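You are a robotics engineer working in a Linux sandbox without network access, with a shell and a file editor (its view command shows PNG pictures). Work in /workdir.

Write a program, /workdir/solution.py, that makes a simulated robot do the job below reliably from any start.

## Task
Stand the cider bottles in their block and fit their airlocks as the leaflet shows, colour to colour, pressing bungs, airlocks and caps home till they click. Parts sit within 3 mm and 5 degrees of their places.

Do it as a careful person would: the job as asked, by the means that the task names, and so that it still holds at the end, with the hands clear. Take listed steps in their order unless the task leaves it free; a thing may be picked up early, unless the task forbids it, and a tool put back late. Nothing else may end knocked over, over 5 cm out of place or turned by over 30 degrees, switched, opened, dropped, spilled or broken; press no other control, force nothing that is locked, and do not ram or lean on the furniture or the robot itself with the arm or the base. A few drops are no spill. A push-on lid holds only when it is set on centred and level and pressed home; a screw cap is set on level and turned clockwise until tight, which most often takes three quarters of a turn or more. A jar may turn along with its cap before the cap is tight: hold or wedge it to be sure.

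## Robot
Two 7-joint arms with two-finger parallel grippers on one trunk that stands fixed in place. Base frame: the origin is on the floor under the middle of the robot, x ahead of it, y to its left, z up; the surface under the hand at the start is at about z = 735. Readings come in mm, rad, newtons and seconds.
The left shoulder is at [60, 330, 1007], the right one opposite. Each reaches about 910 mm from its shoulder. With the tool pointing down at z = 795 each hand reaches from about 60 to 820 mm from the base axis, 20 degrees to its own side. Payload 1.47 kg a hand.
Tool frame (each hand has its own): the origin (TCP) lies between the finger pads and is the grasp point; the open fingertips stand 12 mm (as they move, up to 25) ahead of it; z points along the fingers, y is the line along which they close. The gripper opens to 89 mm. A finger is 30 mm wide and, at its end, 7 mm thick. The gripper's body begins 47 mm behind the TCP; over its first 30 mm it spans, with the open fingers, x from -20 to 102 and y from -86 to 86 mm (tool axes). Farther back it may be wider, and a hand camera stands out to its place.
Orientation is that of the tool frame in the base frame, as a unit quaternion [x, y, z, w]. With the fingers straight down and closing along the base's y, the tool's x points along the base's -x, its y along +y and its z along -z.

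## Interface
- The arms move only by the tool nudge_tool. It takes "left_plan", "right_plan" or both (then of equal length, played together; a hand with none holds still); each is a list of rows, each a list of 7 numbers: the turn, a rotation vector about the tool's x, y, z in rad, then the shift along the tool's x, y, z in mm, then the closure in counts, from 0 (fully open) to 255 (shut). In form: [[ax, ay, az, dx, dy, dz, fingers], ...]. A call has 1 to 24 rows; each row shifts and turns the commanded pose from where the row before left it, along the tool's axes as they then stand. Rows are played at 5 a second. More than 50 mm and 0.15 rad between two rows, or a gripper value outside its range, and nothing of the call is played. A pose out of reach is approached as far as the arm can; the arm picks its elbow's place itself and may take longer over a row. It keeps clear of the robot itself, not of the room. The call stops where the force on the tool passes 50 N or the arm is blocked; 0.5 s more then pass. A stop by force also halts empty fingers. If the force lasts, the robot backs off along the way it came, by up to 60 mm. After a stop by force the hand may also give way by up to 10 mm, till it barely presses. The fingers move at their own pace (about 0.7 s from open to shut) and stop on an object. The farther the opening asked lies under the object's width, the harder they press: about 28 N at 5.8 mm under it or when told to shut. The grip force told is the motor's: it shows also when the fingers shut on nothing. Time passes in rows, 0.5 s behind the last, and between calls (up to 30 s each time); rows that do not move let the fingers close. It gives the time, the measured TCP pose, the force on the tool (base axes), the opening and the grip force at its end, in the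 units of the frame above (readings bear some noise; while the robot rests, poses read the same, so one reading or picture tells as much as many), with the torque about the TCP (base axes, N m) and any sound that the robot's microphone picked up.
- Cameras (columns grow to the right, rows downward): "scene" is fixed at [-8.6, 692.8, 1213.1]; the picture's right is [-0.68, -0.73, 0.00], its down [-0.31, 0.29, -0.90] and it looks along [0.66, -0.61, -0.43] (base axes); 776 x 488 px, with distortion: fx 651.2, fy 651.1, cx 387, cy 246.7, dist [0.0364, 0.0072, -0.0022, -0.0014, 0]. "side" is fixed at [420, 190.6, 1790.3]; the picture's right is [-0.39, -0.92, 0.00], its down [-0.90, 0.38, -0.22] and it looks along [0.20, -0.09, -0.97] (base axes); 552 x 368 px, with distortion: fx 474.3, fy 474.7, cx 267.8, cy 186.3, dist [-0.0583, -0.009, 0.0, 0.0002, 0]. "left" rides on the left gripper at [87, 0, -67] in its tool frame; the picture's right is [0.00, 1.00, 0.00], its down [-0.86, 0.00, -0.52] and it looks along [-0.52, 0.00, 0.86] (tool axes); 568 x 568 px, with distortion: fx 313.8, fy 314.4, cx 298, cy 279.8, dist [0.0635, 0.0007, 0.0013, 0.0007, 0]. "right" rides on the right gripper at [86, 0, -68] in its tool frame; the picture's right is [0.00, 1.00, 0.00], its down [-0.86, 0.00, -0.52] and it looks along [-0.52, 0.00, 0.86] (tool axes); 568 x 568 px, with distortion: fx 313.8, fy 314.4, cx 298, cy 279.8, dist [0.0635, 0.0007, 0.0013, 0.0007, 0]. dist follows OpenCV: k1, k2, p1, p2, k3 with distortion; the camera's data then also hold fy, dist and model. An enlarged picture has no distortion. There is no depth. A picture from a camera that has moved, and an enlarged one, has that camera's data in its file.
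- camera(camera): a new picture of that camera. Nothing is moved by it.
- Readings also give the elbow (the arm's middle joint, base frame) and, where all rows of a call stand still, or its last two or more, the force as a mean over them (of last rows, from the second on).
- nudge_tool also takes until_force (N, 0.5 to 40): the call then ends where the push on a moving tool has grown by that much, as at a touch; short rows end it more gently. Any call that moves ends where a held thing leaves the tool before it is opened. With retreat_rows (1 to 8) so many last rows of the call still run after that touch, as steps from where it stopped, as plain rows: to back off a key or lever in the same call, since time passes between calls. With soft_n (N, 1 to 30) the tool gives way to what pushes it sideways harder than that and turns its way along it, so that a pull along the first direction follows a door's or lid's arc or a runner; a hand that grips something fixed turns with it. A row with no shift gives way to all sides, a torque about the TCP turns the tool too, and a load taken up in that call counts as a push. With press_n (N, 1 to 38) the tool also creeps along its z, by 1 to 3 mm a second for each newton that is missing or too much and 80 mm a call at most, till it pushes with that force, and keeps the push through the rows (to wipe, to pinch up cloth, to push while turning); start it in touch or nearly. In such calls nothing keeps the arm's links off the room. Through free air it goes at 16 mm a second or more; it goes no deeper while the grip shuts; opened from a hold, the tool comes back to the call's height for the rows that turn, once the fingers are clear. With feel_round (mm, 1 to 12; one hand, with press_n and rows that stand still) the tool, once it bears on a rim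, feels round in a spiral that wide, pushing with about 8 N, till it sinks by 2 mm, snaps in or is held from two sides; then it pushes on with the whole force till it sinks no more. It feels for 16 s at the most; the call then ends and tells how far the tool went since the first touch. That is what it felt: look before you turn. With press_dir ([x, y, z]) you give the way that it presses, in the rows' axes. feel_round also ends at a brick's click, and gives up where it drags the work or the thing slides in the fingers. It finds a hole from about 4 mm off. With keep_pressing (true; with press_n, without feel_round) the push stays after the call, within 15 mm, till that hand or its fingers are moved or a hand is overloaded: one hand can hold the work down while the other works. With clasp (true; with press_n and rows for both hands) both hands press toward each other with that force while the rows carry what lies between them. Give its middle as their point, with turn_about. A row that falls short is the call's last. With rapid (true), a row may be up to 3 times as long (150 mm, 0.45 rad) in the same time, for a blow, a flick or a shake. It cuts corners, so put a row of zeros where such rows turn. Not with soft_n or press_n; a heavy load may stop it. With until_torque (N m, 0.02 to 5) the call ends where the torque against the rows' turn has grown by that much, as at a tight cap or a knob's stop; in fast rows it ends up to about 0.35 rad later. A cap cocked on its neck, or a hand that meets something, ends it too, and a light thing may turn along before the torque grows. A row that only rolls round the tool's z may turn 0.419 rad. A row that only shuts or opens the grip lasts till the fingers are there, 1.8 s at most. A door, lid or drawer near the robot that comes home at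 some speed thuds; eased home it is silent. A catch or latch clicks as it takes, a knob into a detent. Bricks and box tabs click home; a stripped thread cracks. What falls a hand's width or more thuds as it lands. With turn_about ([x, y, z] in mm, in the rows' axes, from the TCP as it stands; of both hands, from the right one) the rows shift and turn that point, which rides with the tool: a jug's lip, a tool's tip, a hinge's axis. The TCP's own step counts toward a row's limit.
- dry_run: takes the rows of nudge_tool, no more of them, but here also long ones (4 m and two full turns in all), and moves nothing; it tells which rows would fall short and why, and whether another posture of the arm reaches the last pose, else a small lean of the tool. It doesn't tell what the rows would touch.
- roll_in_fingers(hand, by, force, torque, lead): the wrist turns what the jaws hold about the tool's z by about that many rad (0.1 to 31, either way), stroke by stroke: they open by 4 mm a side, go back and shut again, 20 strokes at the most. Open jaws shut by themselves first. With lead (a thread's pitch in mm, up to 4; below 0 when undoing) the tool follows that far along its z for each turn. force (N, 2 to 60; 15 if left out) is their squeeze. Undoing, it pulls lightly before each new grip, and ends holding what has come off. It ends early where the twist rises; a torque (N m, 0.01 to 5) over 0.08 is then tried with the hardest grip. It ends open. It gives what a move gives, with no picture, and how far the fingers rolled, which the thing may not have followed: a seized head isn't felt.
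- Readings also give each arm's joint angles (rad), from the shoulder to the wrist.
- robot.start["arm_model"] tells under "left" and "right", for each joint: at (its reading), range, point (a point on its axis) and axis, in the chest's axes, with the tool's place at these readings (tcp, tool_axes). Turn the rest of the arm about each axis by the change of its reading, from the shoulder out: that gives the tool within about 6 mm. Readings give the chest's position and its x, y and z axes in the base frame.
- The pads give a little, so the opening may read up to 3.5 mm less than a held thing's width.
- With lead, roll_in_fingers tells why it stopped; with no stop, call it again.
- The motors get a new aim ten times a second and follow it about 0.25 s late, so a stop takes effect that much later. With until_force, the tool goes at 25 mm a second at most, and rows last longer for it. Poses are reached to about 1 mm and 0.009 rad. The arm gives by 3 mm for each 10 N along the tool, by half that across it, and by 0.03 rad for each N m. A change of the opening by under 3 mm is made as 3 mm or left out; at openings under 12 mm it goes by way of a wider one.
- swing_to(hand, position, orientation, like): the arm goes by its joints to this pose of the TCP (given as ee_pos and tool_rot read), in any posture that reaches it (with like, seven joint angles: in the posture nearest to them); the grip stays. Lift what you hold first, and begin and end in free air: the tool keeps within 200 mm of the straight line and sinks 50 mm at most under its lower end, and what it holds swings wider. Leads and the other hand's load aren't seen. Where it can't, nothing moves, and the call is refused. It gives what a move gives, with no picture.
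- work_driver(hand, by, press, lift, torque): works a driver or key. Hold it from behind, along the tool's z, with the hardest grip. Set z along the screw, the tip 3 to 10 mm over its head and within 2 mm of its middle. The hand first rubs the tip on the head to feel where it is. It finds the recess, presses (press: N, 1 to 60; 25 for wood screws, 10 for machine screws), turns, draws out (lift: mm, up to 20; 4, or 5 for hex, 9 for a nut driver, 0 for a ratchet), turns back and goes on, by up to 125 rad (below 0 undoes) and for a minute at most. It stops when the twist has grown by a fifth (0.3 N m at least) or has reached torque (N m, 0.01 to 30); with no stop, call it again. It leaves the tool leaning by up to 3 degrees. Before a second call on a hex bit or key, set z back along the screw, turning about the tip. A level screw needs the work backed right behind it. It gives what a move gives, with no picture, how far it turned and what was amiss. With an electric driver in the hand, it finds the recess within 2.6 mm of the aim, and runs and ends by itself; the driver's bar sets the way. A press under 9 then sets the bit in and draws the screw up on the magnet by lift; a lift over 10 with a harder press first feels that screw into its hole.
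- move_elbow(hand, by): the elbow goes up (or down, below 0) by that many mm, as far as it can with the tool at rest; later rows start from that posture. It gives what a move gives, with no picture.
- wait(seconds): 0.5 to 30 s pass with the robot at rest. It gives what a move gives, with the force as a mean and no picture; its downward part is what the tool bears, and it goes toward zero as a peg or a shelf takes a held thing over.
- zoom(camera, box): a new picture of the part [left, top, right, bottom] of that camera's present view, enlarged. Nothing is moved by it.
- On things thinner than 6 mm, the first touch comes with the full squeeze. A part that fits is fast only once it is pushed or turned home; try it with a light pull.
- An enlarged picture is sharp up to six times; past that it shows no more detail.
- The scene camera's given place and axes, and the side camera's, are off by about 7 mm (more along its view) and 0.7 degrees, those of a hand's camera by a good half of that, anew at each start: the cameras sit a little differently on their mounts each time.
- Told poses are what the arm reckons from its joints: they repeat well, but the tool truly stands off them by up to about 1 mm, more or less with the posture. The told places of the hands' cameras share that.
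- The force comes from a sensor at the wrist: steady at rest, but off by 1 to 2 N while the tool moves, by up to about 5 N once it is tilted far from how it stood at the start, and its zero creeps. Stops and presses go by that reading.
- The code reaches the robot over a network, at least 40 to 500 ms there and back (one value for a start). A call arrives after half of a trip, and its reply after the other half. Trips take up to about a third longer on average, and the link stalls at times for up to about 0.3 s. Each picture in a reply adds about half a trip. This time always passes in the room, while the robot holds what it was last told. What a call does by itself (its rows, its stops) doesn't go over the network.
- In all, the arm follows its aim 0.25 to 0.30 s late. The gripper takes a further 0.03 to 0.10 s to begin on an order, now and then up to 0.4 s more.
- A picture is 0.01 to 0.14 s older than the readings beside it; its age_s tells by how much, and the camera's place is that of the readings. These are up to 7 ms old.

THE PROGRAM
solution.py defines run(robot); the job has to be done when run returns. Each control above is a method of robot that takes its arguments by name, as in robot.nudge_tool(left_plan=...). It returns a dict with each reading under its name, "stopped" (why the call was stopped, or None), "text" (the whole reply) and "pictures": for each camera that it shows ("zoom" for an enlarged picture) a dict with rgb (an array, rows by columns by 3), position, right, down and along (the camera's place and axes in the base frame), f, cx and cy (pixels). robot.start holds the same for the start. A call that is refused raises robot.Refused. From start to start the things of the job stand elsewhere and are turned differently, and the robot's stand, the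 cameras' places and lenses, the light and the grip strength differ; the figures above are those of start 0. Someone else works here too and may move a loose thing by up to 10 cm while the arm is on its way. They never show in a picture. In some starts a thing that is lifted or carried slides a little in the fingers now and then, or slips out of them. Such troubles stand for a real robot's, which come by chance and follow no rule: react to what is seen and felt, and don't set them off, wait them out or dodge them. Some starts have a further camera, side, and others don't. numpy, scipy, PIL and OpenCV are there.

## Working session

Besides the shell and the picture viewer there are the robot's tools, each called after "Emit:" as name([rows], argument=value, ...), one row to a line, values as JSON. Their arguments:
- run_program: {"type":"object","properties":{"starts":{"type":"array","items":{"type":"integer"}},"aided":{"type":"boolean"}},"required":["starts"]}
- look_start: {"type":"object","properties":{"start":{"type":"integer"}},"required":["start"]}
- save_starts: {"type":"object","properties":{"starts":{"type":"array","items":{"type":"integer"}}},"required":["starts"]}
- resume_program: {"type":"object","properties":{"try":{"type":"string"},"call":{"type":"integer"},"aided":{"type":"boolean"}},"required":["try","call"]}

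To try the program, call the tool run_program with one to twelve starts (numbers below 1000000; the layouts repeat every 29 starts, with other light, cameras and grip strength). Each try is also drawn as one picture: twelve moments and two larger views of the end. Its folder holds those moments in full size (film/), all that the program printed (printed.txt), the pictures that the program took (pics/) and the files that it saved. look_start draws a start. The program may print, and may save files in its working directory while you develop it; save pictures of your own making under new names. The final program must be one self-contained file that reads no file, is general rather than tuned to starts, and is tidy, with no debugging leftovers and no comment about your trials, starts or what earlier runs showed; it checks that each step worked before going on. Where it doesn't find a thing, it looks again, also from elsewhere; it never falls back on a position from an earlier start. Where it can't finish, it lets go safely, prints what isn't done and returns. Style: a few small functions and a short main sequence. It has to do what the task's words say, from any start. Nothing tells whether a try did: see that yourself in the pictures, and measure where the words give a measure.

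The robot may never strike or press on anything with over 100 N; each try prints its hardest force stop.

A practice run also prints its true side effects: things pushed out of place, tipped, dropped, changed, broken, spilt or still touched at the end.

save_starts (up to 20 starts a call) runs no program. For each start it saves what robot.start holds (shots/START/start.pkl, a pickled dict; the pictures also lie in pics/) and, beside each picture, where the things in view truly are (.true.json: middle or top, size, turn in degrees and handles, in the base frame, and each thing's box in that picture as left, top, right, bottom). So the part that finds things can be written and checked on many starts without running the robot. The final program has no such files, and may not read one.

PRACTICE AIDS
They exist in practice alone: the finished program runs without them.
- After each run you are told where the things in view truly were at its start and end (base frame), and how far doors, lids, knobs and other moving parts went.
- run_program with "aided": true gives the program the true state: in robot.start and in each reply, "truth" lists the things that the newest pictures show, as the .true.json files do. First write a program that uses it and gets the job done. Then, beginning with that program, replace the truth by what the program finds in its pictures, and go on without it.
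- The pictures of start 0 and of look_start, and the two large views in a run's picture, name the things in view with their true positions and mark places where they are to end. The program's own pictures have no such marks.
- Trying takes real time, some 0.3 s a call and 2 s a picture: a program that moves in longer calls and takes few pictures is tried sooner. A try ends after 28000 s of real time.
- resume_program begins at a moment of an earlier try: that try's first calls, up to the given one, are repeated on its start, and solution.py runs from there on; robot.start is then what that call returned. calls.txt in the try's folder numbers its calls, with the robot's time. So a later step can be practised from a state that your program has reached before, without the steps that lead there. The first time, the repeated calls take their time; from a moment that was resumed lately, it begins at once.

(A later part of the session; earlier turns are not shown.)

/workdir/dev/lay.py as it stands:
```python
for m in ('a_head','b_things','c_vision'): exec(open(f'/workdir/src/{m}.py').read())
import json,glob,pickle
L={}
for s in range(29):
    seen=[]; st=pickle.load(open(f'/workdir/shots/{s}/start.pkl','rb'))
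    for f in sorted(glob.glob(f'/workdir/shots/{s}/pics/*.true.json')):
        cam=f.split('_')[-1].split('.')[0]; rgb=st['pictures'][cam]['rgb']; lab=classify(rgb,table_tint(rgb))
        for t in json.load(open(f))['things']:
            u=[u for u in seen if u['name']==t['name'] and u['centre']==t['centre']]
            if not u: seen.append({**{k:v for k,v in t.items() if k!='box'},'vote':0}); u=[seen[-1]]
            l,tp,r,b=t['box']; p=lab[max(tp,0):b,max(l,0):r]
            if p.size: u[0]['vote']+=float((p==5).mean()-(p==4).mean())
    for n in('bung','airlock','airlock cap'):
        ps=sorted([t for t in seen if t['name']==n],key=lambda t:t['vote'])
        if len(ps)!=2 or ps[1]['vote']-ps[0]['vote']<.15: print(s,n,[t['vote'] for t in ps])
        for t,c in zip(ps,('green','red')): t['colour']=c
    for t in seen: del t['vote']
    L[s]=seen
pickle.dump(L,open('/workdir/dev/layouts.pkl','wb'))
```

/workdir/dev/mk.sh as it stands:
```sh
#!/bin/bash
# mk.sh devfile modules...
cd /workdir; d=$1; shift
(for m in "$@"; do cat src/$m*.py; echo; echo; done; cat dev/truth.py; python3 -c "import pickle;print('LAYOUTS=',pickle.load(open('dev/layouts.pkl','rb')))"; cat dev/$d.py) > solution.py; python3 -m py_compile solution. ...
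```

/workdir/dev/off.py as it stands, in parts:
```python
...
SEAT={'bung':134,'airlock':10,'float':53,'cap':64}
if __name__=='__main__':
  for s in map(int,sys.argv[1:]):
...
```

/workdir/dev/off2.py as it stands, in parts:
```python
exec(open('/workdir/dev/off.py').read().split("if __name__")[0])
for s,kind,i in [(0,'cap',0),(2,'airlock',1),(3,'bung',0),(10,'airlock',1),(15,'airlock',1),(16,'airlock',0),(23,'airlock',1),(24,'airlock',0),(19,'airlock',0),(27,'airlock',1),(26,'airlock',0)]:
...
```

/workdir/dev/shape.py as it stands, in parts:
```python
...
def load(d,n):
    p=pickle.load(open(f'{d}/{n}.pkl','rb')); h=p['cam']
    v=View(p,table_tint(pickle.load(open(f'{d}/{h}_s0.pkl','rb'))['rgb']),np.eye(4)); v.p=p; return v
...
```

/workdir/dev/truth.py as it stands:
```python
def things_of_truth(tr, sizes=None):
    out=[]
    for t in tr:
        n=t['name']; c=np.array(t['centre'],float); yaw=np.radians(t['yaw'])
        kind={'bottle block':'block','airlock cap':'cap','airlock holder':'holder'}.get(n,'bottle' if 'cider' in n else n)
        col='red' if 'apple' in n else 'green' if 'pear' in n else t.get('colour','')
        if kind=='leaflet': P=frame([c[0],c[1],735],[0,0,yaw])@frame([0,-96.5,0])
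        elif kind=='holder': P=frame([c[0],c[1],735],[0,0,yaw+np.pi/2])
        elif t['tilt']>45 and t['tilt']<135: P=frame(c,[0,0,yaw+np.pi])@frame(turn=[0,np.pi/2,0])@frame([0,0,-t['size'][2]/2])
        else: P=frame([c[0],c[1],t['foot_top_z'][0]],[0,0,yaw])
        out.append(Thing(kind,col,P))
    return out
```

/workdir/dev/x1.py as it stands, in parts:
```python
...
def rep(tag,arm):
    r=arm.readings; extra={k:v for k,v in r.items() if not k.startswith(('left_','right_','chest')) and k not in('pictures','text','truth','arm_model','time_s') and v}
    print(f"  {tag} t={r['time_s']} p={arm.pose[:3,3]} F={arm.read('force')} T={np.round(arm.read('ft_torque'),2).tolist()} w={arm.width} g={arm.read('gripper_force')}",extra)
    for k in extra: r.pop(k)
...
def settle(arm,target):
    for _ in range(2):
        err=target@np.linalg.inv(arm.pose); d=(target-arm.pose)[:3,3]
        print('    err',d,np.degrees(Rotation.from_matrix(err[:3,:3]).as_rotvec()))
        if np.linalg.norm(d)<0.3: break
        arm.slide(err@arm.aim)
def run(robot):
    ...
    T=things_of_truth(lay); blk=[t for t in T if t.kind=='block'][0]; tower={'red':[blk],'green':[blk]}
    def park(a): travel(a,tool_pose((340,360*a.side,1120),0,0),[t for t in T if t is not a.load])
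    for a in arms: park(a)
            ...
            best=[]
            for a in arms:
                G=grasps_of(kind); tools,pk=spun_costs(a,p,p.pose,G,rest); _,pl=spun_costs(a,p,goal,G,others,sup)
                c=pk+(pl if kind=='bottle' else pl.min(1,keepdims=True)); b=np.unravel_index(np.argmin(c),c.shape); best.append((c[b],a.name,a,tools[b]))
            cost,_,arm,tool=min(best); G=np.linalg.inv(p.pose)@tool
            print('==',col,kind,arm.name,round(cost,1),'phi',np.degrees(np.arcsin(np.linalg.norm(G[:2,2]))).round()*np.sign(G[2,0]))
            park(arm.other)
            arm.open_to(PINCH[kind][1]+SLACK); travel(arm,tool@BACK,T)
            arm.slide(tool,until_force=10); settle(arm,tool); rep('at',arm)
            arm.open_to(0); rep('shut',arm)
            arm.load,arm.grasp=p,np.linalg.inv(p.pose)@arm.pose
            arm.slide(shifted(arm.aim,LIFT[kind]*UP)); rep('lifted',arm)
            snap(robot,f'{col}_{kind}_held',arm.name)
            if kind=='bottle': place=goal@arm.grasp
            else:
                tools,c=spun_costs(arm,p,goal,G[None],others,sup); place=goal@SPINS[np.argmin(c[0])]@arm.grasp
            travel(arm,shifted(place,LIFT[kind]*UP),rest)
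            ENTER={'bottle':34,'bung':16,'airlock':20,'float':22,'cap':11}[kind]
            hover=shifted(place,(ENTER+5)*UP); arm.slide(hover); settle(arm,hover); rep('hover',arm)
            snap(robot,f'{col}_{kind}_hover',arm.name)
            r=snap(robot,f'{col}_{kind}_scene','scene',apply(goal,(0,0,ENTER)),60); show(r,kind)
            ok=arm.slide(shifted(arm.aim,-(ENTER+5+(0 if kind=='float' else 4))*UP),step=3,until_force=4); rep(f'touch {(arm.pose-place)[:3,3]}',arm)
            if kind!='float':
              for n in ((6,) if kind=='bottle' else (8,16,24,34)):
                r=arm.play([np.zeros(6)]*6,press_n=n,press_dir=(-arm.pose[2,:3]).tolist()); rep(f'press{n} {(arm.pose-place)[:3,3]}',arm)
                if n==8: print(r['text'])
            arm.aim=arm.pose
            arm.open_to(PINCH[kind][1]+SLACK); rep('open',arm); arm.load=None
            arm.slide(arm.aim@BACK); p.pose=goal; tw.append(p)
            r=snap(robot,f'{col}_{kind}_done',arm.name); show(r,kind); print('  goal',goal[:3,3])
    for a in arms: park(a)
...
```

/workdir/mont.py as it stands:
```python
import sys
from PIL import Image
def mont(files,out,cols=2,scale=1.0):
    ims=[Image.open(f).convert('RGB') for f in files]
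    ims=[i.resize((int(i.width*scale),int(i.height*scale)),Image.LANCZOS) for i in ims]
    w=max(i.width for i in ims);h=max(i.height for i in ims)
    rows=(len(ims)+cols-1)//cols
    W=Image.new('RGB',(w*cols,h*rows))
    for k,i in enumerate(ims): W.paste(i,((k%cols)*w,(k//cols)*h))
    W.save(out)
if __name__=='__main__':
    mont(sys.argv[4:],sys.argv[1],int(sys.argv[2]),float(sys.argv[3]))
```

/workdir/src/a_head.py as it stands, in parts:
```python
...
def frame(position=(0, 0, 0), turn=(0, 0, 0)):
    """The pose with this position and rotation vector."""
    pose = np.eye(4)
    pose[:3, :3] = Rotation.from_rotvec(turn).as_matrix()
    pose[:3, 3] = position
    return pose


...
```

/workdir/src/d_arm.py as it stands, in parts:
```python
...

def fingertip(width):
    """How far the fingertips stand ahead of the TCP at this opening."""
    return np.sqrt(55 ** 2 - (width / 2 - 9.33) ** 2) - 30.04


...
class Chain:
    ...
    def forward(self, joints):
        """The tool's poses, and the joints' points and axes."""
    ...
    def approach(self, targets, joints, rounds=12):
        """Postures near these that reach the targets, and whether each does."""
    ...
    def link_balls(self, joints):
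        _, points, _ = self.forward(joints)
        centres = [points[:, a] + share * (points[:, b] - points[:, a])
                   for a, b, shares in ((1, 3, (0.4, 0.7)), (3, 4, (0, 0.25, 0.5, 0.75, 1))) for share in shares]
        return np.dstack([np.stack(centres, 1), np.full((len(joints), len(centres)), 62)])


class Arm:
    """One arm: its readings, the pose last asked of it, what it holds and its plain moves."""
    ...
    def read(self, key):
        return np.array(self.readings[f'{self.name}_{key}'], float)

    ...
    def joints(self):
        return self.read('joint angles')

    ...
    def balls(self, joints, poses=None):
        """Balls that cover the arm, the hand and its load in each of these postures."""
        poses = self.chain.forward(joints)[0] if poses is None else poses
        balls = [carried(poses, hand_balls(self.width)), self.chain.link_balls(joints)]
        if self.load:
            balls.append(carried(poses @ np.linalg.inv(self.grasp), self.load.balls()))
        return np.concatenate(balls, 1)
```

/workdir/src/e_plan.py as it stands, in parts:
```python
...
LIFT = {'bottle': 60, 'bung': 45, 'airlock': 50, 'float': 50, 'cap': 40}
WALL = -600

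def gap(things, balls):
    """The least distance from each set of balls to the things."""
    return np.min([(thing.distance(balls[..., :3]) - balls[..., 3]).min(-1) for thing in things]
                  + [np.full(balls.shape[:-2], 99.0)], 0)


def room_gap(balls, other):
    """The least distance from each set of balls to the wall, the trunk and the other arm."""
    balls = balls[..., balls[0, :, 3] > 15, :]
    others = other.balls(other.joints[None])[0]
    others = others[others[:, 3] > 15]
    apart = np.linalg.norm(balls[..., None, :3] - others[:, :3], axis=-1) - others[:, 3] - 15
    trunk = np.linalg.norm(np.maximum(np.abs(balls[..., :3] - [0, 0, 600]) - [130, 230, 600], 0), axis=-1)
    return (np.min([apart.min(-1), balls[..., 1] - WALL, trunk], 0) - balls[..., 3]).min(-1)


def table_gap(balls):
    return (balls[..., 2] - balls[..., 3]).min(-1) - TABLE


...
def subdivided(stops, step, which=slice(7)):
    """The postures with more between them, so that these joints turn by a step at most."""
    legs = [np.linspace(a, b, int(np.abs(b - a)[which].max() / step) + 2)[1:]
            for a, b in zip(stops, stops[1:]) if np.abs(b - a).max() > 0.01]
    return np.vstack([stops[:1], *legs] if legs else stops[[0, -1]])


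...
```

```bash
cd /workdir; sed -E 's/"(left|right) joints allow[^]]*\],? ?//g' runs/007_start12/printed.txt | grep -vE '^(left|right|chest|time_s)' | cut -c1-170 | head -120; grep -B3 -A12 -m1 '^time_s' runs/007_start12/printed.txt | cut -c1-250
```

```text
== red bottle right 0.5 phi 15.0
    err [ 0.5 -0.1  0.2] [ 0.   0.1 -0.1]
    err [-1.2  0.2  0.1] [ 0.   0.1 -0.1]
  at t=20.2 p=[495.6  10.6 891.4] F=[-0.1 -0.2  0.1] T=[0.03, -0.03, -0.01] w=37.7 g=0.1 {}
  shut t=21.4 p=[495.6  10.5 891.1] F=[ 0.2 -0.3 -0.1] T=[0.06, 0.01, -0.02] w=26.4 g=27.9 {}
  lifted t=22.9 p=[495.4   9.9 950.5] F=[-0.1 -0.2 -4.7] T=[0.02, 0.0, -0.01] w=26.4 g=28.2 {}
    err [ 0.4 -0.3  0.2] [-0.1 -0.1  0.1]
    err [ 0.2 -0.1  0. ] [-0.1 -0.1  0.1]
  hover t=29.1 p=[ 462.8 -123.8  942.1] F=[ 0.  -0.1 -4.9] T=[0.02, 0.0, -0.01] w=26.4 g=28.1 {}
   truth [467.0, -121.0, 861.0] -159.0 0 [786.0, 936.0]
  touch [ 1.4  0.6 -0.2] t=34.5 p=[ 464.4 -123.3  902.9] F=[ 0.2 -0.4 -2.5] T=[0.03, -0.01, -0.01] w=26.4 g=28.1 {'stopped': "stopped in row 15 (right hand): the force on
  press6 [ 1.1  0.2 -0.1] t=36.4 p=[ 464.1 -123.7  903. ] F=[1.  0.3 1.9] T=[0.17, 0.01, -0.02] w=26.4 g=28.2 {}
  open t=38.4 p=[ 463.8 -123.9  903.1] F=[-0.1  0.1  0.1] T=[0.0, -0.02, -0.02] w=37.2 g=0.0 {}
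   truth [468.0, -121.0, 822.0] -159.0 0 [747.0, 897.0]
  goal [ 467.4 -121.3  747. ]
== green bottle right 0.5 phi -15.0
    err [0.1 0.6 0.1] [-0.2  0.  -0.1]
    err [ 0.1 -1.1 -0.2] [-0.2  0.  -0.1]
  at t=52.5 p=[ 729.  -251.1  890. ] F=[ 0.3  0.1 -0.3] T=[-0.02, 0.02, -0.01] w=37.2 g=0.1 {}
  shut t=53.6 p=[ 729.  -251.1  890.1] F=[-0.1 -0.2 -0.4] T=[0.03, -0.04, -0.01] w=26.4 g=28.2 {}
  lifted t=56.1 p=[ 729.1 -251.7  951.4] F=[-0.2  0.  -5.1] T=[0.01, -0.04, 0.0] w=26.4 g=28.5 {}
    err [ 0. -0. -0.] [ 0.   0.  -0.2]
  hover t=66.7 p=[ 366.9 -163.   941.1] F=[-0.2  0.  -4.6] T=[-0.01, -0.04, 0.0] w=26.4 g=28.5 {}
   truth [468.0, -121.0, 822.0] -159.0 0 [747.0, 897.0]
   truth [363.0, -160.0, 857.0] -159.0 0 [782.0, 932.0]
  touch [-0.5  0.3  4.1] t=71.8 p=[ 366.4 -162.7  906.2] F=[ 0.3  0.1 -3.1] T=[-0.06, -0.08, 0.01] w=26.4 g=27.8 {'stopped': "stopped in row 14 (right hand): the force on
  press6 [-0.   0.5  4. ] t=73.7 p=[ 366.9 -162.5  906.1] F=[0.1 0.3 0.1] T=[-0.09, 0.04, 0.01] w=26.4 g=28.2 {}
  open t=75.6 p=[ 366.7 -162.6  906.2] F=[-0.1  0.2  0. ] T=[-0.02, -0.01, 0.01] w=37.2 g=0.1 {}
   truth [468.0, -121.0, 822.0] -159.0 0 [747.0, 897.0]
   truth [363.0, -160.0, 822.0] -159.0 0 [747.0, 897.0]
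  goal [ 362.8 -161.5  747. ]
== red bung right 1.0 phi 30.0
    err [0.2 0.1 0.4] [-0.   0.1  0. ]
    err [-0.7 -0.4 -0.6] [-0.   0.1 -0.1]
  at t=92.9 p=[597.5  61.7 775.5] F=[ 0.1  0.  -0.2] T=[0.03, 0.02, 0.0] w=40.3 g=0.1 {}
  shut t=94.1 p=[597.8  61.7 775.9] F=[ 0.6 -0.1  0.6] T=[0.04, 0.06, 0.03] w=20.9 g=28.0 {}
  lifted t=95.4 p=[597.4  62.3 819.8] F=[ 0.2 -0.1 -0.7] T=[0.06, 0.05, 0.02] w=20.9 g=27.6 {}
    err [-0.  -0.6 -0. ] [ 0. -0. -0.]
    err [-0.7  0.4 -0.2] [ 0.1  0.1 -0. ]
  hover t=101.2 p=[ 475.4 -126.1  943. ] F=[-0.1  0.  -0.5] T=[0.02, 0.02, 0.02] w=27.1 g=27.7 {}
   truth [467.0, -122.0, 917.0] -169.0 1 [902.0, 933.0]
  touch [-0.2  0.2  1.2] t=105.0 p=[ 476.3 -125.6  923.1] F=[1.  1.1 1. ] T=[0.02, -0.02, 0.03] w=27.1 g=27.8 {'stopped': "stopped in row 9 (right hand): the force on the
  press8 [0.4 0.8 0.9] t=106.9 p=[ 476.9 -125.   922.8] F=[-0.8  0.3  8. ] T=[0.1, 0.07, 0.0] w=27.1 g=27.8 {}
  press16 [0.7 0.9 0.8] t=108.9 p=[ 477.2 -124.9  922.7] F=[-2.1  0.4 15.6] T=[0.07, 0.18, 0.03] w=27.1 g=28.0 {}
  press24 [ 1.1  1.1 -0.1] t=110.8 p=[ 477.6 -124.7  921.8] F=[-4.9 -1.1 23.5] T=[0.14, 0.35, 0.05] w=27.1 g=27.9 {'heard': 'snap'}
  press34 [ 1.4  1.2 -0.1] t=112.7 p=[ 477.9 -124.6  921.8] F=[-7.7 -2.5 33.7] T=[0.02, 0.55, 0.08] w=27.1 g=28.1 {}
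  open t=114.7 p=[ 477.6 -124.7  921.8] F=[ 0.   0.  -0.2] T=[0.02, 0.04, 0.02] w=39.6 g=0.1 {}
   truth [468.0, -121.0, 896.0] -168.0 0 [881.0, 911.0]
  goal [ 467.4 -121.3  881. ]
== green bung right 0.3 phi 0.0
    err [-0.1  0.  -0.2] [-0.2 -0.1  0. ]
  at t=125.7 p=[ 588.1 -262.   778. ] F=[ 0.2 -0.1  0.1] T=[0.02, 0.02, 0.0] w=39.6 g=0.2 {}
  shut t=126.8 p=[ 588.1 -262.1  778.5] F=[-0.1 -0.3  0.9] T=[0.04, 0.05, -0.01] w=21.1 g=28.0 {}
  lifted t=128.3 p=[ 587.5 -261.6  822.8] F=[ 0.1 -0.3 -0.3] T=[0.04, 0.01, -0.01] w=21.1 g=28.2 {}
    err [ 0.3 -0.1  0.1] [ 0.1  0.2 -0. ]
    err [ 0.3 -0.1 -0.2] [-0.3 -0.2 -0. ]
  hover t=135.9 p=[ 363.5 -162.6  945.7] F=[ 0.1  0.1 -0.6] T=[-0.01, 0.02, 0.0] w=28.1 g=28.3 {}
   truth [468.0, -121.0, 896.0] -168.0 0 [881.0, 911.0]
   truth [363.0, -162.0, 917.0] 172.0 0 [902.0, 933.0]
  touch [0.5 0.7 1.1] t=140.1 p=[ 363.3 -160.9  925.6] F=[0.7 1.  0.7] T=[0.05, 0.07, 0.0] w=28.1 g=27.7 {'stopped': "stopped in row 9 (right hand): the force on the tool
  press8 [1.1 0.7 0.8] t=142.0 p=[ 363.9 -160.9  925.3] F=[-0.8  1.5  6.8] T=[0.06, 0.06, 0.0] w=28.1 g=27.3 {}
  press16 [1.9 1.6 0.8] t=144.1 p=[ 364.7 -160.   925.3] F=[-3.3 -0.4 16.2] T=[-0.01, 0.16, -0.01] w=28.1 g=27.4 {}
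  press24 [ 3.3  1.7 -2.3] t=146.0 p=[ 366.1 -159.9  922.2] F=[-3.7 -0.2 21.3] T=[-0.02, 0.15, -0.09] w=27.6 g=28.0 {'heard': 'snap'}
  press34 [ 4.1  1.8 -5.2] t=147.9 p=[ 366.9 -159.8  919.3] F=[-6.2 -3.1 33. ] T=[-0.05, 0.22, 0.0] w=27.6 g=27.5 {}
  open t=150.0 p=[ 366.6 -160.1  919.3] F=[ 0.2 -0.2 -0.2] T=[0.03, 0.02, -0.01] w=39.6 g=0.1 {}
   truth [468.0, -121.0, 896.0] -168.0 0 [881.0, 911.0]
   truth [364.0, -162.0, 896.0] 179.0 0 [881.0, 911.0]
  goal [ 362.8 -161.5  881. ]
== red airlock left 2.3 phi 75.0
    err [ 0.5  0.5 -0.2] [-0.1  0.1  0.1]
    err [-0.4 -0.8  0.8] [-0.1  0.1  0.1]
  at t=164.3 p=[520.1 152.7 770.7] F=[0. 0. 0.] T=[-0.01, -0.02, -0.01] w=46.1 g=0.1 {}
  shut t=165.9 p=[520.2 153.  770.3] F=[0.  0.4 0.1] T=[-0.05, -0.02, 0.02] w=35.5 g=27.6 {}
  lifted t=167.4 p=[519.8 153.7 820.3] F=[-0.2  0.5 -0.1] T=[-0.07, -0.05, 0.02] w=35.5 g=27.9 {}
    err [ 0.1 -0.5 -0.4] [-0.2  0.1  0. ]
    err [-0.5  0.5  0.3] [ 0.2 -0.2 -0.1]
  hover t=177.2 p=[ 477.5 -107.2  975.2] F=[-0.8  0.3 -0.4] T=[-0.02, -0.11, 0.07] w=35.5 g=28.0 {}
   truth [467.0, -121.0, 954.0] 50.0 0 [916.0, 991.0]
  touch [0.9 0.2 0.4] t=181.5 p=[ 478.7 -107.4  951.1] F=[-0.1  0.5  0.9] T=[0.0, -0.15, 0.1] w=35.5 g=27.7 {'stopped': "stopped in row 10 (left hand): the force on the t
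  press8 [ 0.9 -0.1  0.2] t=183.4 p=[ 478.7 -107.7  950.9] F=[-0.1  1.4  8.1] T=[0.03, -0.06, 0.03] w=35.5 g=27.9 {}
  press16 [ 0.9 -0.2 -0.1] t=185.3 p=[ 478.7 -107.8  950.6] F=[-0.3  2.1 15.8] T=[-0.06, 0.06, -0.03] w=35.5 g=28.0 {}
  press24 [ 1.5 -0.  -0.8] t=187.2 p=[ 479.3 -107.6  949.9] F=[-1.6  4.7 24.4] T=[0.07, 0.22, -0.03] w=35.5 g=27.4 {'heard': 'snap'}
  press34 [ 1.4 -0.5 -1.2] t=189.1 p=[ 479.2 -108.1  949.5] F=[-1.9  5.3 33.2] T=[-0.02, 0.37, -0.07] w=35.5 g=27.9 {}
  open t=191.3 p=[ 479.3 -107.7  949.4] F=[-0.4  0.   0.3] T=[0.04, -0.14, 0.01] w=46.3 g=0.1 {}
   truth [468.0, -121.0, 928.0] 50.0 0 [891.0, 966.0]
  goal [ 467.4 -121.3  891. ]
== green airlock right 2.7 phi -90.0
    err [ 0.6 -0.4 -0.1] [-0.1 -0.  -0.1]
    err [-0.4  0.6  0.2] [-0.1 -0.  -0.1]
  at t=208.8 p=[ 733.4 -141.8  769.5] F=[ 0.3  0.  -0.1] T=[0.0, 0.03, -0.01] w=46.8 g=0.0 {}
  shut t=210.3 p=[ 733.5 -141.6  769.7] F=[-0.1  0.   0.2] T=[0.0, -0.01, -0.02] w=34.3 g=27.6 {}
  lifted t=211.8 p=[ 732.6 -141.   819.8] F=[ 0.1  0.3 -0.3] T=[-0.05, 0.02, -0.03] w=34.3 g=27.8 {}
    err [-0.2  0.1  0.2] [-0.1  0.2 -0.3]
    err [-0.   0.2  0. ] [0.1 0.1 0.3]
  hover t=220.8 p=[ 369.3 -177.6  970.6] F=[-0.2 -0.1 -0.2] T=[0.05, 0.01, 0.0] w=34.3 g=28.0 {}
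   truth [468.0, -121.0, 928.0] 50.0 0 [891.0, 966.0]
   truth [363.0, -161.0, 952.0] -55.0 1 [914.0, 990.0]
  touch [ 0.3 -0.1  2.6] t=224.8 p=[ 369.6 -177.5  948.2] F=[ 0.6 -0.9  1.3] T=[0.01, -0.05, -0.02] w=34.3 g=27.5 {'stopped': "stopped in row 10 (right hand): the force o
  press8 [ 0.5 -0.3  2.3] t=226.8 p=[ 369.8 -177.7  947.9] F=[ 1.3 -1.1  6.8] T=[0.1, -0.06, 0.05] w=34.3 g=28.0 {}
  press16 [ 0.7 -0.4  2.1] t=228.7 p=[ 370.  -177.8  947.7] F=[ 0.9 -2.7 16. ] T=[0.15, 0.04, 0.02] w=34.3 g=28.1 {}
  press24 [ 0.7 -0.6  1.1] t=230.6 p=[ 370.  -178.   946.7] F=[-0.1 -3.3 22.5] T=[0.12, 0.02, 0.1] w=34.3 g=27.8 {'heard': 'snap'}
  press34 [ 0.5 -0.4  0.6] t=232.6 p=[ 369.8 -177.8  946.2] F=[-0.5 -3.3 34.6] T=[0.32, 0.16, 0.02] w=34.3 g=27.7 {}
  open t=234.1 p=[ 369.6 -177.8  946.3] F=[0. 0. 0.] T=[0.04, 0.0, 0.03] w=46.3 g=0.0 {}
   truth [468.0, -121.0, 928.0] 50.0 0 [891.0, 966.0]
   truth [364.0, -161.0, 928.0] -55.0 0 [891.0, 966.0]
  goal [ 362.8 -161.5  891. ]
== red float left 1.0 phi 30.0
    err [ 0.1 -0.3  0.8] [-0.1 -0.   0.1]
    err [-0.6  0.7 -1. ] [-0.1 -0.   0.1]
  at t=251.4 p=[666.3 157.8 786.4] F=[-0.3  0.2  0.1] T=[-0.02, -0.07, 0.0] w=33.6 g=0.1 {}
  shut t=252.5 p=[666.5 157.8 786.7] F=[-0.3  0.2  0.8] T=[-0.01, -0.1, -0.01] w=22.8 g=27.7 {}
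  lifted t=254.3 p=[666.7 158.2 836.5] F=[-0.3  0.1 -0.1] T=[-0.02, -0.08, 0.0] w=22.8 g=27.8 {}
Traceback (most recent call last):
  File "solution.py", line 641, in run
    travel(arm,shifted(place,LIFT[kind]*UP),rest)
    ~~~~~~^^^^^^^^^^^^^^^^^^^^^^^^^^^^^^^^^^^^^^^
time_s: 106.9
left_ee_pos: [339.7, 360.3, 1119.9]
left_tool_rot: [1.0, 0.001, 0.001, 0.0]
left_force: [-0.4, 0.4, -0.1]
left_mean force: [-0.35, 0.4, -0.1]
left_ft_torque: [-0.05, -0.06, -0.01]
left_gripper_width: 88.8
left_gripper_force: 0.0
left_joint angles: [-0.115, -0.642, 0.005, 2.166, 0.003, 1.616, -0.108]
left_elbow: [-72.9, 314.0, 1273.0]
right_ee_pos: [476.9, -125.0, 922.8]
right_tool_rot: [0.201, 0.945, 0.052, -0.252]
right_force: [-0.8, 0.3, 8.0]
```

View /workdir/runs/007_start12/film.png

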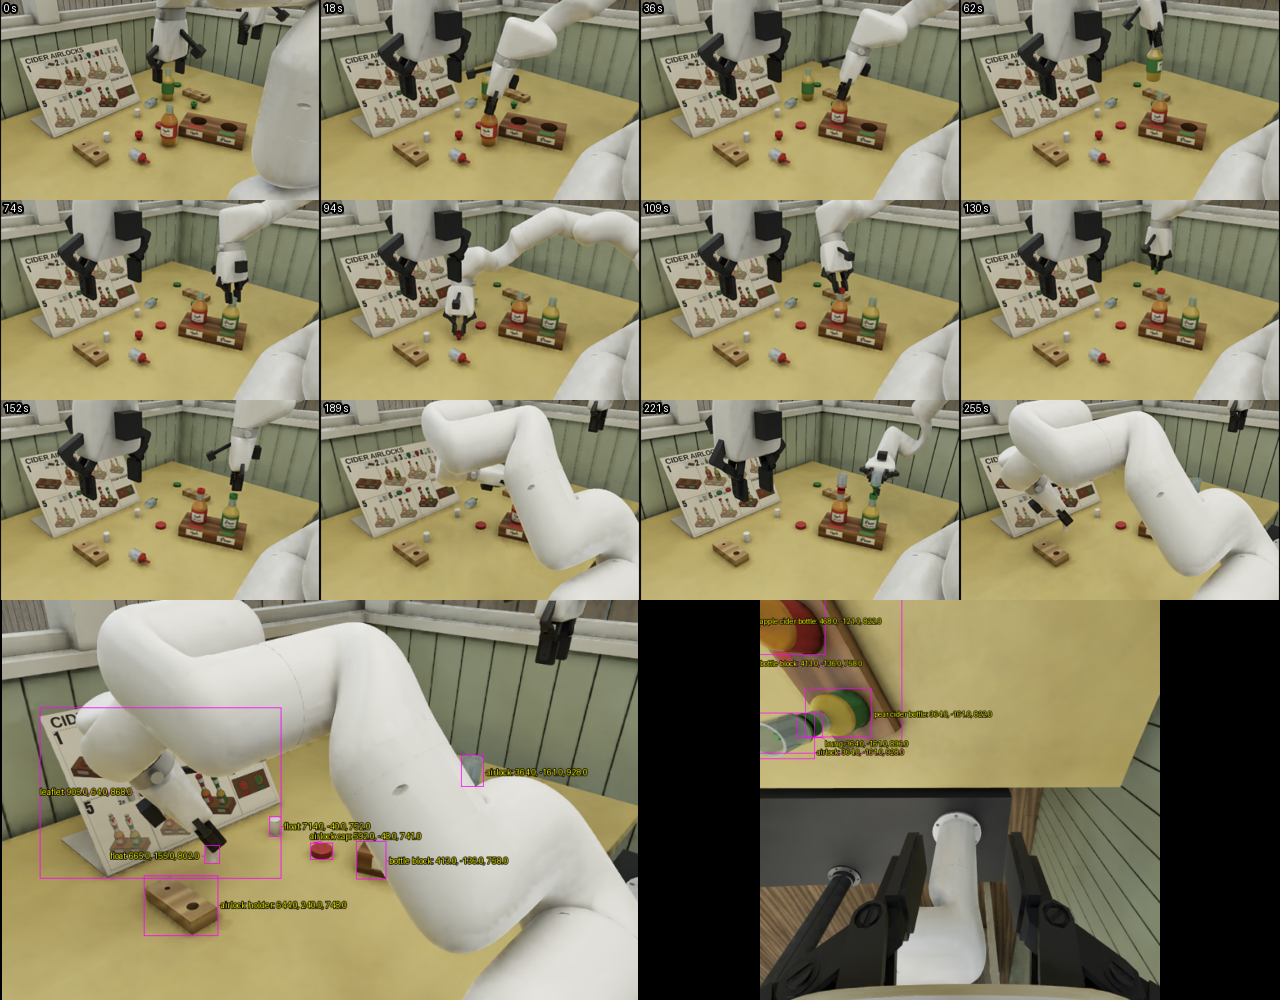

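```bash
cd /workdir; sed -i "s/            l,tp,r,b=t\['box'\]/            if 'box' not in t: continue\n            l,tp,r,b=t['box']/" dev/lay.py; python3 dev/lay.py
cat > dev/fake.py <<'E'
class Fake:
    class Refused(Exception): pass
    def __init__(s,n):
        s.start=pickle.load(open(f'/workdir/shots/{n}/start.pkl','rb')); s.start['truth']=L[n]; s.st=dict(s.start); s.calls=0
        s.ch={h:Arm(None,h,s.st).chain for h in('left','right')}
    def put(s,h,q,P=None):
        P=s.ch[h].forward(q[None])[0][0] if P is None else P; s.calls+=1
        s.st.update({h+'_joint angles':q.tolist(),h+'_ee_pos':P[:3,3].tolist(),h+'_tool_rot':Rotation.from_matrix(P[:3,:3]).as_quat().tolist(),'stopped':None}); return dict(s.st)
    def swing_to(s,hand,position,orientation,like): return s.put(hand,np.array(like),frame(position,Rotation.from_quat(orientation).as_rotvec()))
    def nudge_tool(s,left_plan=None,right_plan=None,**kw):
        h='left' if left_plan else 'right'; a=Arm(None,h,s.st); P=a.pose; q=a.joints
        for r in left_plan or right_plan:
            P=P@frame(r[3:6],r[:3]); q=s.ch[h].approach(P[None],q[None],4)[0][0]; s.st[h+'_gripper_width']=max(88.8-.351*r[6],28 if r[6]==253 else 0)
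        return s.put(h,q,P)
E
cat > dev/off3.py <<'E'
exec(open('/workdir/dev/off.py').read().split("if __name__")[0])
exec(open('/workdir/dev/fake.py').read())
LAYOUTS=L
exec(open('/workdir/dev/x1.py').read())
rep=snap=show=settle=lambda *a:None
import types
_p=Arm.play
Arm.play=lambda s,rows,**k:{**_p(s,rows,**k),'text':''}
_rc=route_cost
def route_cost(arm,stops,things):
    c=_rc(arm,stops,things); LOG.append((arm,stops,things)); return c
LOG=[]
try: run(Fake(12))
except Trouble:
    for arm,stops,things in LOG[-19::3]:
        path=subdivided(stops,.05); P=arm.chain.forward(path)[0]; b=arm.balls(path,P)
        print(stops[0],stops[-1],P[-1,:3,3]); print('  ',*[f'{x.min():.0f}@{x.argmin()}/{len(x)} ends {x[0]:.0f},{x[-1]:.0f};' for x in (gap(things,b),table_gap(b),room_gap(b,arm.other))])
E
python3 dev/off3.py | tail -16; cd runs/007_start12; python3 ../../mont.py ../../m.png 4 0.6 red_bottle_held.png red_bottle_hover.png red_bung_held.png red_bung_hover.png green_bung_hover.png red_airlock_hover.png green_airlock_hover.png red_float_held.png
```

```text
  goal [ 362.8 -161.5  891. ]
== red float left 1.0 phi 30.0
[ 0.   0.8  0.1  1.4  0.5  1.2 -2. ] [ 0.8  0.1  0.   1.9  0.1  0.6 -0.2] [ 465.8 -119.2 1045.6]
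   10@34/38 ends 56,22; 44@0/38 ends 44,253; -13@26/38 ends 35,1;
[ 0.   0.8  0.1  1.4  0.5  1.2 -2. ] [ 0.8  0.1  0.   1.9  0.1  0.6 -0.2] [ 465.8 -119.2 1045.6]
   18@38/41 ends 56,22; 44@0/41 ends 44,253; -10@30/41 ends 35,1;
[ 0.   0.8  0.1  1.4  0.5  1.2 -2. ] [ 0.8  0.1  0.   1.9  0.1  0.6 -0.2] [ 465.8 -119.2 1045.6]
   22@66/67 ends 56,22; 44@0/67 ends 44,253; -24@50/67 ends 35,1;
[ 0.   0.8  0.1  1.4  0.5  1.2 -2. ] [ 0.8  0.1  0.   1.9  0.1  0.6 -0.2] [ 465.8 -119.2 1045.6]
   17@39/42 ends 56,22; 44@0/42 ends 44,253; -11@30/42 ends 35,1;
[ 0.   0.8  0.1  1.4  0.5  1.2 -2. ] [ 0.8  0.1  0.   1.9  0.1  0.6 -0.2] [ 465.8 -119.2 1045.6]
   22@71/72 ends 56,22; 44@0/72 ends 44,253; -21@53/72 ends 35,1;
[ 0.   0.8  0.1  1.4  0.5  1.2 -2. ] [ 0.8  0.1  0.   1.9  0.1  0.6 -0.2] [ 465.8 -119.2 1045.6]
   12@39/42 ends 56,22; 44@0/42 ends 44,253; -12@31/42 ends 35,1;
[ 0.   0.8  0.1  1.4  0.5  1.2 -2. ] [ 0.8  0.1  0.   1.9  0.1  0.6 -0.2] [ 465.8 -119.2 1045.6]
   22@73/74 ends 56,22; 44@0/74 ends 44,253; -17@54/74 ends 35,1;
```

View /workdir/m.png

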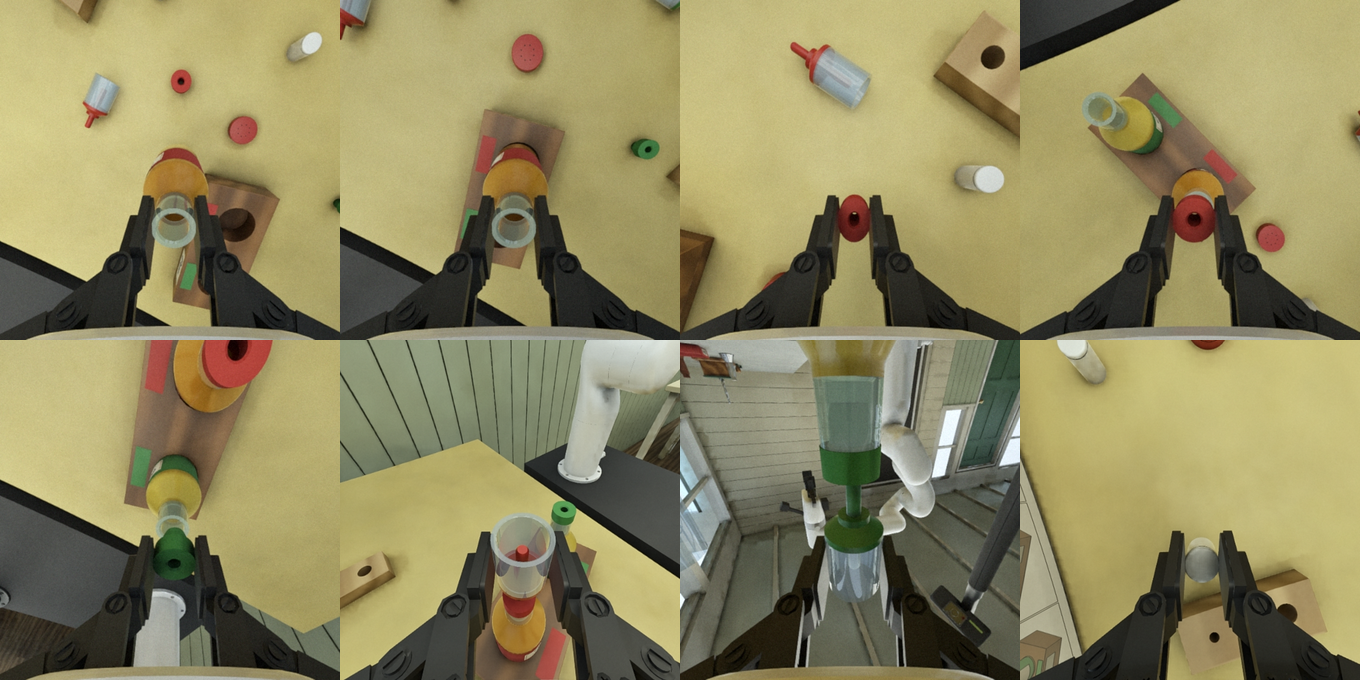

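```bash
cd /workdir; grep == tab.txt | sed -E 's/.*scene (\[[^]]*\]).*/\1/' | tr '\n' ' '; sed -i 's/(340,360\*a.side,1120)/(280,460*a.side,1180)/' dev/x1.py dev/off.py
python3 - <<'E'
s=open('dev/x1.py').read()
s=s.replace("k not in('pictures','text','truth','arm_model','time_s') and v}","k in('heard','stopped') and v}").replace("""\",extra)""","""\",{k:v[:60] for k,v in extra.items()})""")
s=s.replace("                if n==8: print(r['text'])\n","").replace("; settle(arm,tool)","").replace(" settle(arm,hover);","")
s=s.replace("if kind!='float':\n","if kind!='float':\n").replace("(8,16,24,34)","(8,16,24,34) if kind=='cap' else (24,)")
open('dev/x1.py','w').write(s)
E
python3 dev/off3.py | tail -3; dev/mk.sh x1 a b c d e
```

```text
[  -8.6  692.8 1213.1] [  51.1 1742.1 1377.3] [  27.2  917.7 1252.4] [ -25.7 -634.7 1205.8] [ 171.8  840.5 1071.8] [ 195.7  725.  1163.7] [ 299.8  839.7 1224.5] [ -87.9 1176.5 1257.8] [ 254.3  811.4 1282.5] [  58.8 1032.2 1341.3] [-7.0000e-01  1.3671e+03  1.2206e+03] [ 260.6  783.6 1242.2] [  18.5  603.5 1285.5] [  87.8 1191.2 1376.6] [ 342.4  794.7 1142.5] [ 126.6  707.  1148. ] [  21.6  581.7 1202.4] [ 383.5  950.8 1064.3] [ 224.3  786.7 1170.2] [ 249.1  746.1 1159.6] [ -17.7  985.4 1368.1] [ -34.1  929.6 1230.2] [  66.3  845.9 1166.2] [ -51.8  691.6 1191.6] [  94.5  704.4 1267.8] [ -49.2 -706.6 1232.6] [ 378.4  983.4 1102.5] [  42.6 1241.1 1271.3] [ 261.8  890.  1150.9]    12@39/42 ends 56,22; 44@0/42 ends 44,253; -12@31/42 ends 35,1;
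[ 0.   0.8  0.1  1.4  0.5  1.2 -2. ] [ 0.8  0.1  0.   1.9  0.1  0.6 -0.2] [ 465.8 -119.2 1045.6]
   22@73/74 ends 56,22; 44@0/74 ends 44,253; -17@54/74 ends 35,1;
```

Emit:
run_program(starts=[17], aided=true)

```text
start 17: the program crashed; ended at 23 s after 12 calls; force stops 0; side effects: cider apple bottle is still touched; picture: runs/008_start17/film.png
truly, at the start (base frame, mm): bottle block middle [658.0, 65.0, 758.0], turned 175.0 degrees; apple cider bottle middle [474.0, 83.0, 810.0], turned -50.0 degrees; float middle [431.0, 211.0, 752.0], turned 147.0 degrees; pear cider bottle middle [509.0, -193.0, 810.0], turned -69.0 degrees; float middle [771.0, -252.0, 752.0], turned 4.0 degrees; bung middle [774.0, 228.0, 750.0], turned -86.0 degrees; airlock middle [716.0, 207.0, 753.0], turned -104.0 degrees; airlock cap middle [630.0, 387.0, 741.0], turned 17.0 degrees; bung middle [643.0, -88.0, 750.0], turned -128.0 degrees; airlock middle [691.0, -188.0, 753.0], turned -37.0 degrees; airlock cap middle [580.0, -104.0, 741.0], turned 171.0 degrees; airlock holder middle [644.0, 290.0, 748.0], turned -90.0 degrees; airlock holder middle [644.0, -310.0, 748.0], turned -90.0 degrees
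truly, at the end (base frame, mm): bottle block middle [658.0, 65.0, 758.0], turned 175.0 degrees; apple cider bottle middle [474.0, 83.0, 870.0], turned -50.0 degrees; float middle [431.0, 211.0, 752.0], turned 147.0 degrees; pear cider bottle middle [509.0, -193.0, 810.0], turned -69.0 degrees; float middle [771.0, -252.0, 752.0], turned 4.0 degrees; bung middle [774.0, 228.0, 750.0], turned -86.0 degrees; airlock middle [716.0, 207.0, 753.0], turned -104.0 degrees; airlock cap middle [630.0, 387.0, 741.0], turned 17.0 degrees; bung middle [643.0, -88.0, 750.0], turned -128.0 degrees; airlock middle [691.0, -188.0, 753.0], turned -37.0 degrees; airlock cap middle [580.0, -104.0, 741.0], turned 171.0 degrees; airlock holder middle [644.0, 290.0, 748.0], turned -90.0 degrees
== red bottle left 0.5 phi -15.0
  at t=20.4 p=[471.   79.3 890.4] F=[0.1 0.1 0. ] T=[-0.01, 0.02, 0.01] w=37.1 g=0.0 {}
  shut t=21.4 p=[471.2  79.2 890.5] F=[ 0.6 -0.3  0.1] T=[-0.01, 0.03, 0.0] w=26.5 g=27.5 {}
  lifted t=22.8 p=[470.9  79.2 950.7] F=[ 0.3  0.  -4.7] T=[-0.03, 0.03, 0.0] w=26.5 g=27.7 {}
Traceback (most recent call last):
  File "solution.py", line 641, in run
    travel(arm,shifted(place,LIFT[kind]*UP),rest)
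    ~~~~~~^^^^^^^^^^^^^^^^^^^^^^^^^^^^^^^^^^^^^^^
  File "solution.py", line 564, in travel
    stops = route(arm, joints, things)
  File "solution.py", line 531, in route
    raise Trouble(f'the {arm.name} arm has no clear way')
<run_path>.Trouble: the left arm has no clear way
```

```bash
cd /workdir; python3 - <<'E'
s=open('src/e_plan.py').read()
a=s.index('def room_gap'); b=s.index('def table_gap')
s=s[:a]+'''def room_gap(balls, other):
    """The least distance from each set of balls to the side wall, the arms' columns and the other arm."""
    balls = balls[:, balls[0, :, 3] > 15]
    others = other.balls(other.joints[None])[0]
    others = others[others[:, 3] > 15]
    apart = np.linalg.norm(balls[..., None, :3] - others[:, :3], axis=-1) - others[:, 3] - 15
    behind = np.where(balls[..., 3] < LINK, balls[..., 0] - COLUMNS, 99)
    return (np.min([apart.min(-1), balls[..., 1] - WALL, behind], 0) - balls[..., 3]).min(-1)


'''+s[b:]
s=s.replace("WALL = -600","WALL, COLUMNS = -600, 140").replace("behind = np.where(balls[..., 3] < LINK, balls[..., 0] - COLUMNS, 99)","behind = np.where(balls[..., 3] < LINK, balls[..., 0] - COLUMNS, 999)")
open('src/e_plan.py','w').write(s)
s=open('src/d_arm.py').read()
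s=s.replace("len(centres)), 62)","len(centres)), LINK)").replace("def fingertip(width)","LINK = 62\n\n\ndef fingertip(width)")
open('src/d_arm.py','w').write(s)
E
sed -i 's/Fake(12)/Fake(int(sys.argv[1]))/' dev/off3.py; export OMP_NUM_THREADS=1;  python3 dev/off3.py 12 | tail -3 & python3 dev/off3.py 17 | tail -8; wait
```

```text
   99@0/2 ends 99,99; 316@0/2 ends 316,316; 76@0/2 ends 76,76;
[-0.5 -0.6 -0.   2.  -0.   1.8 -0.5] [-0.5 -0.6 -0.   2.  -0.   1.8 -0.5] [ 280. -460. 1180.]
   99@0/3 ends 99,99; 316@0/3 ends 316,316; 76@0/3 ends 76,76;
[-0.5 -0.7  0.   2.   0.   1.8 -0.5] [-0.5 -0.7  0.   2.   0.   1.8 -0.5] [ 280. -460. 1180.]
   99@0/2 ends 99,99; 316@0/2 ends 316,316; 76@0/2 ends 76,76;
[-0.5 -0.7  0.   2.   0.   1.8 -0.5] [-0.5 -0.7  0.   2.   0.   1.8 -0.5] [ 280. -460. 1180.]
   99@0/3 ends 99,99; 316@0/3 ends 316,316; 76@1/3 ends 76,76;
[-0.5 -0.7  0.   2.   0.   1.8 -0.5] [-0.5 -0.7  0.   2.   0.   1.8 -0.5] [ 280. -460. 1180.]
   99@0/2 ends 99,99; 316@0/2 ends 316,316; 76@0/2 ends 76,76;
[-0.5 -0.7  0.   2.   0.   1.8 -0.5] [-0.5 -0.7  0.   2.   0.   1.8 -0.5] [ 280. -460. 1180.]
   99@0/3 ends 99,99; 316@0/3 ends 316,316; 76@1/3 ends 76,76;
```

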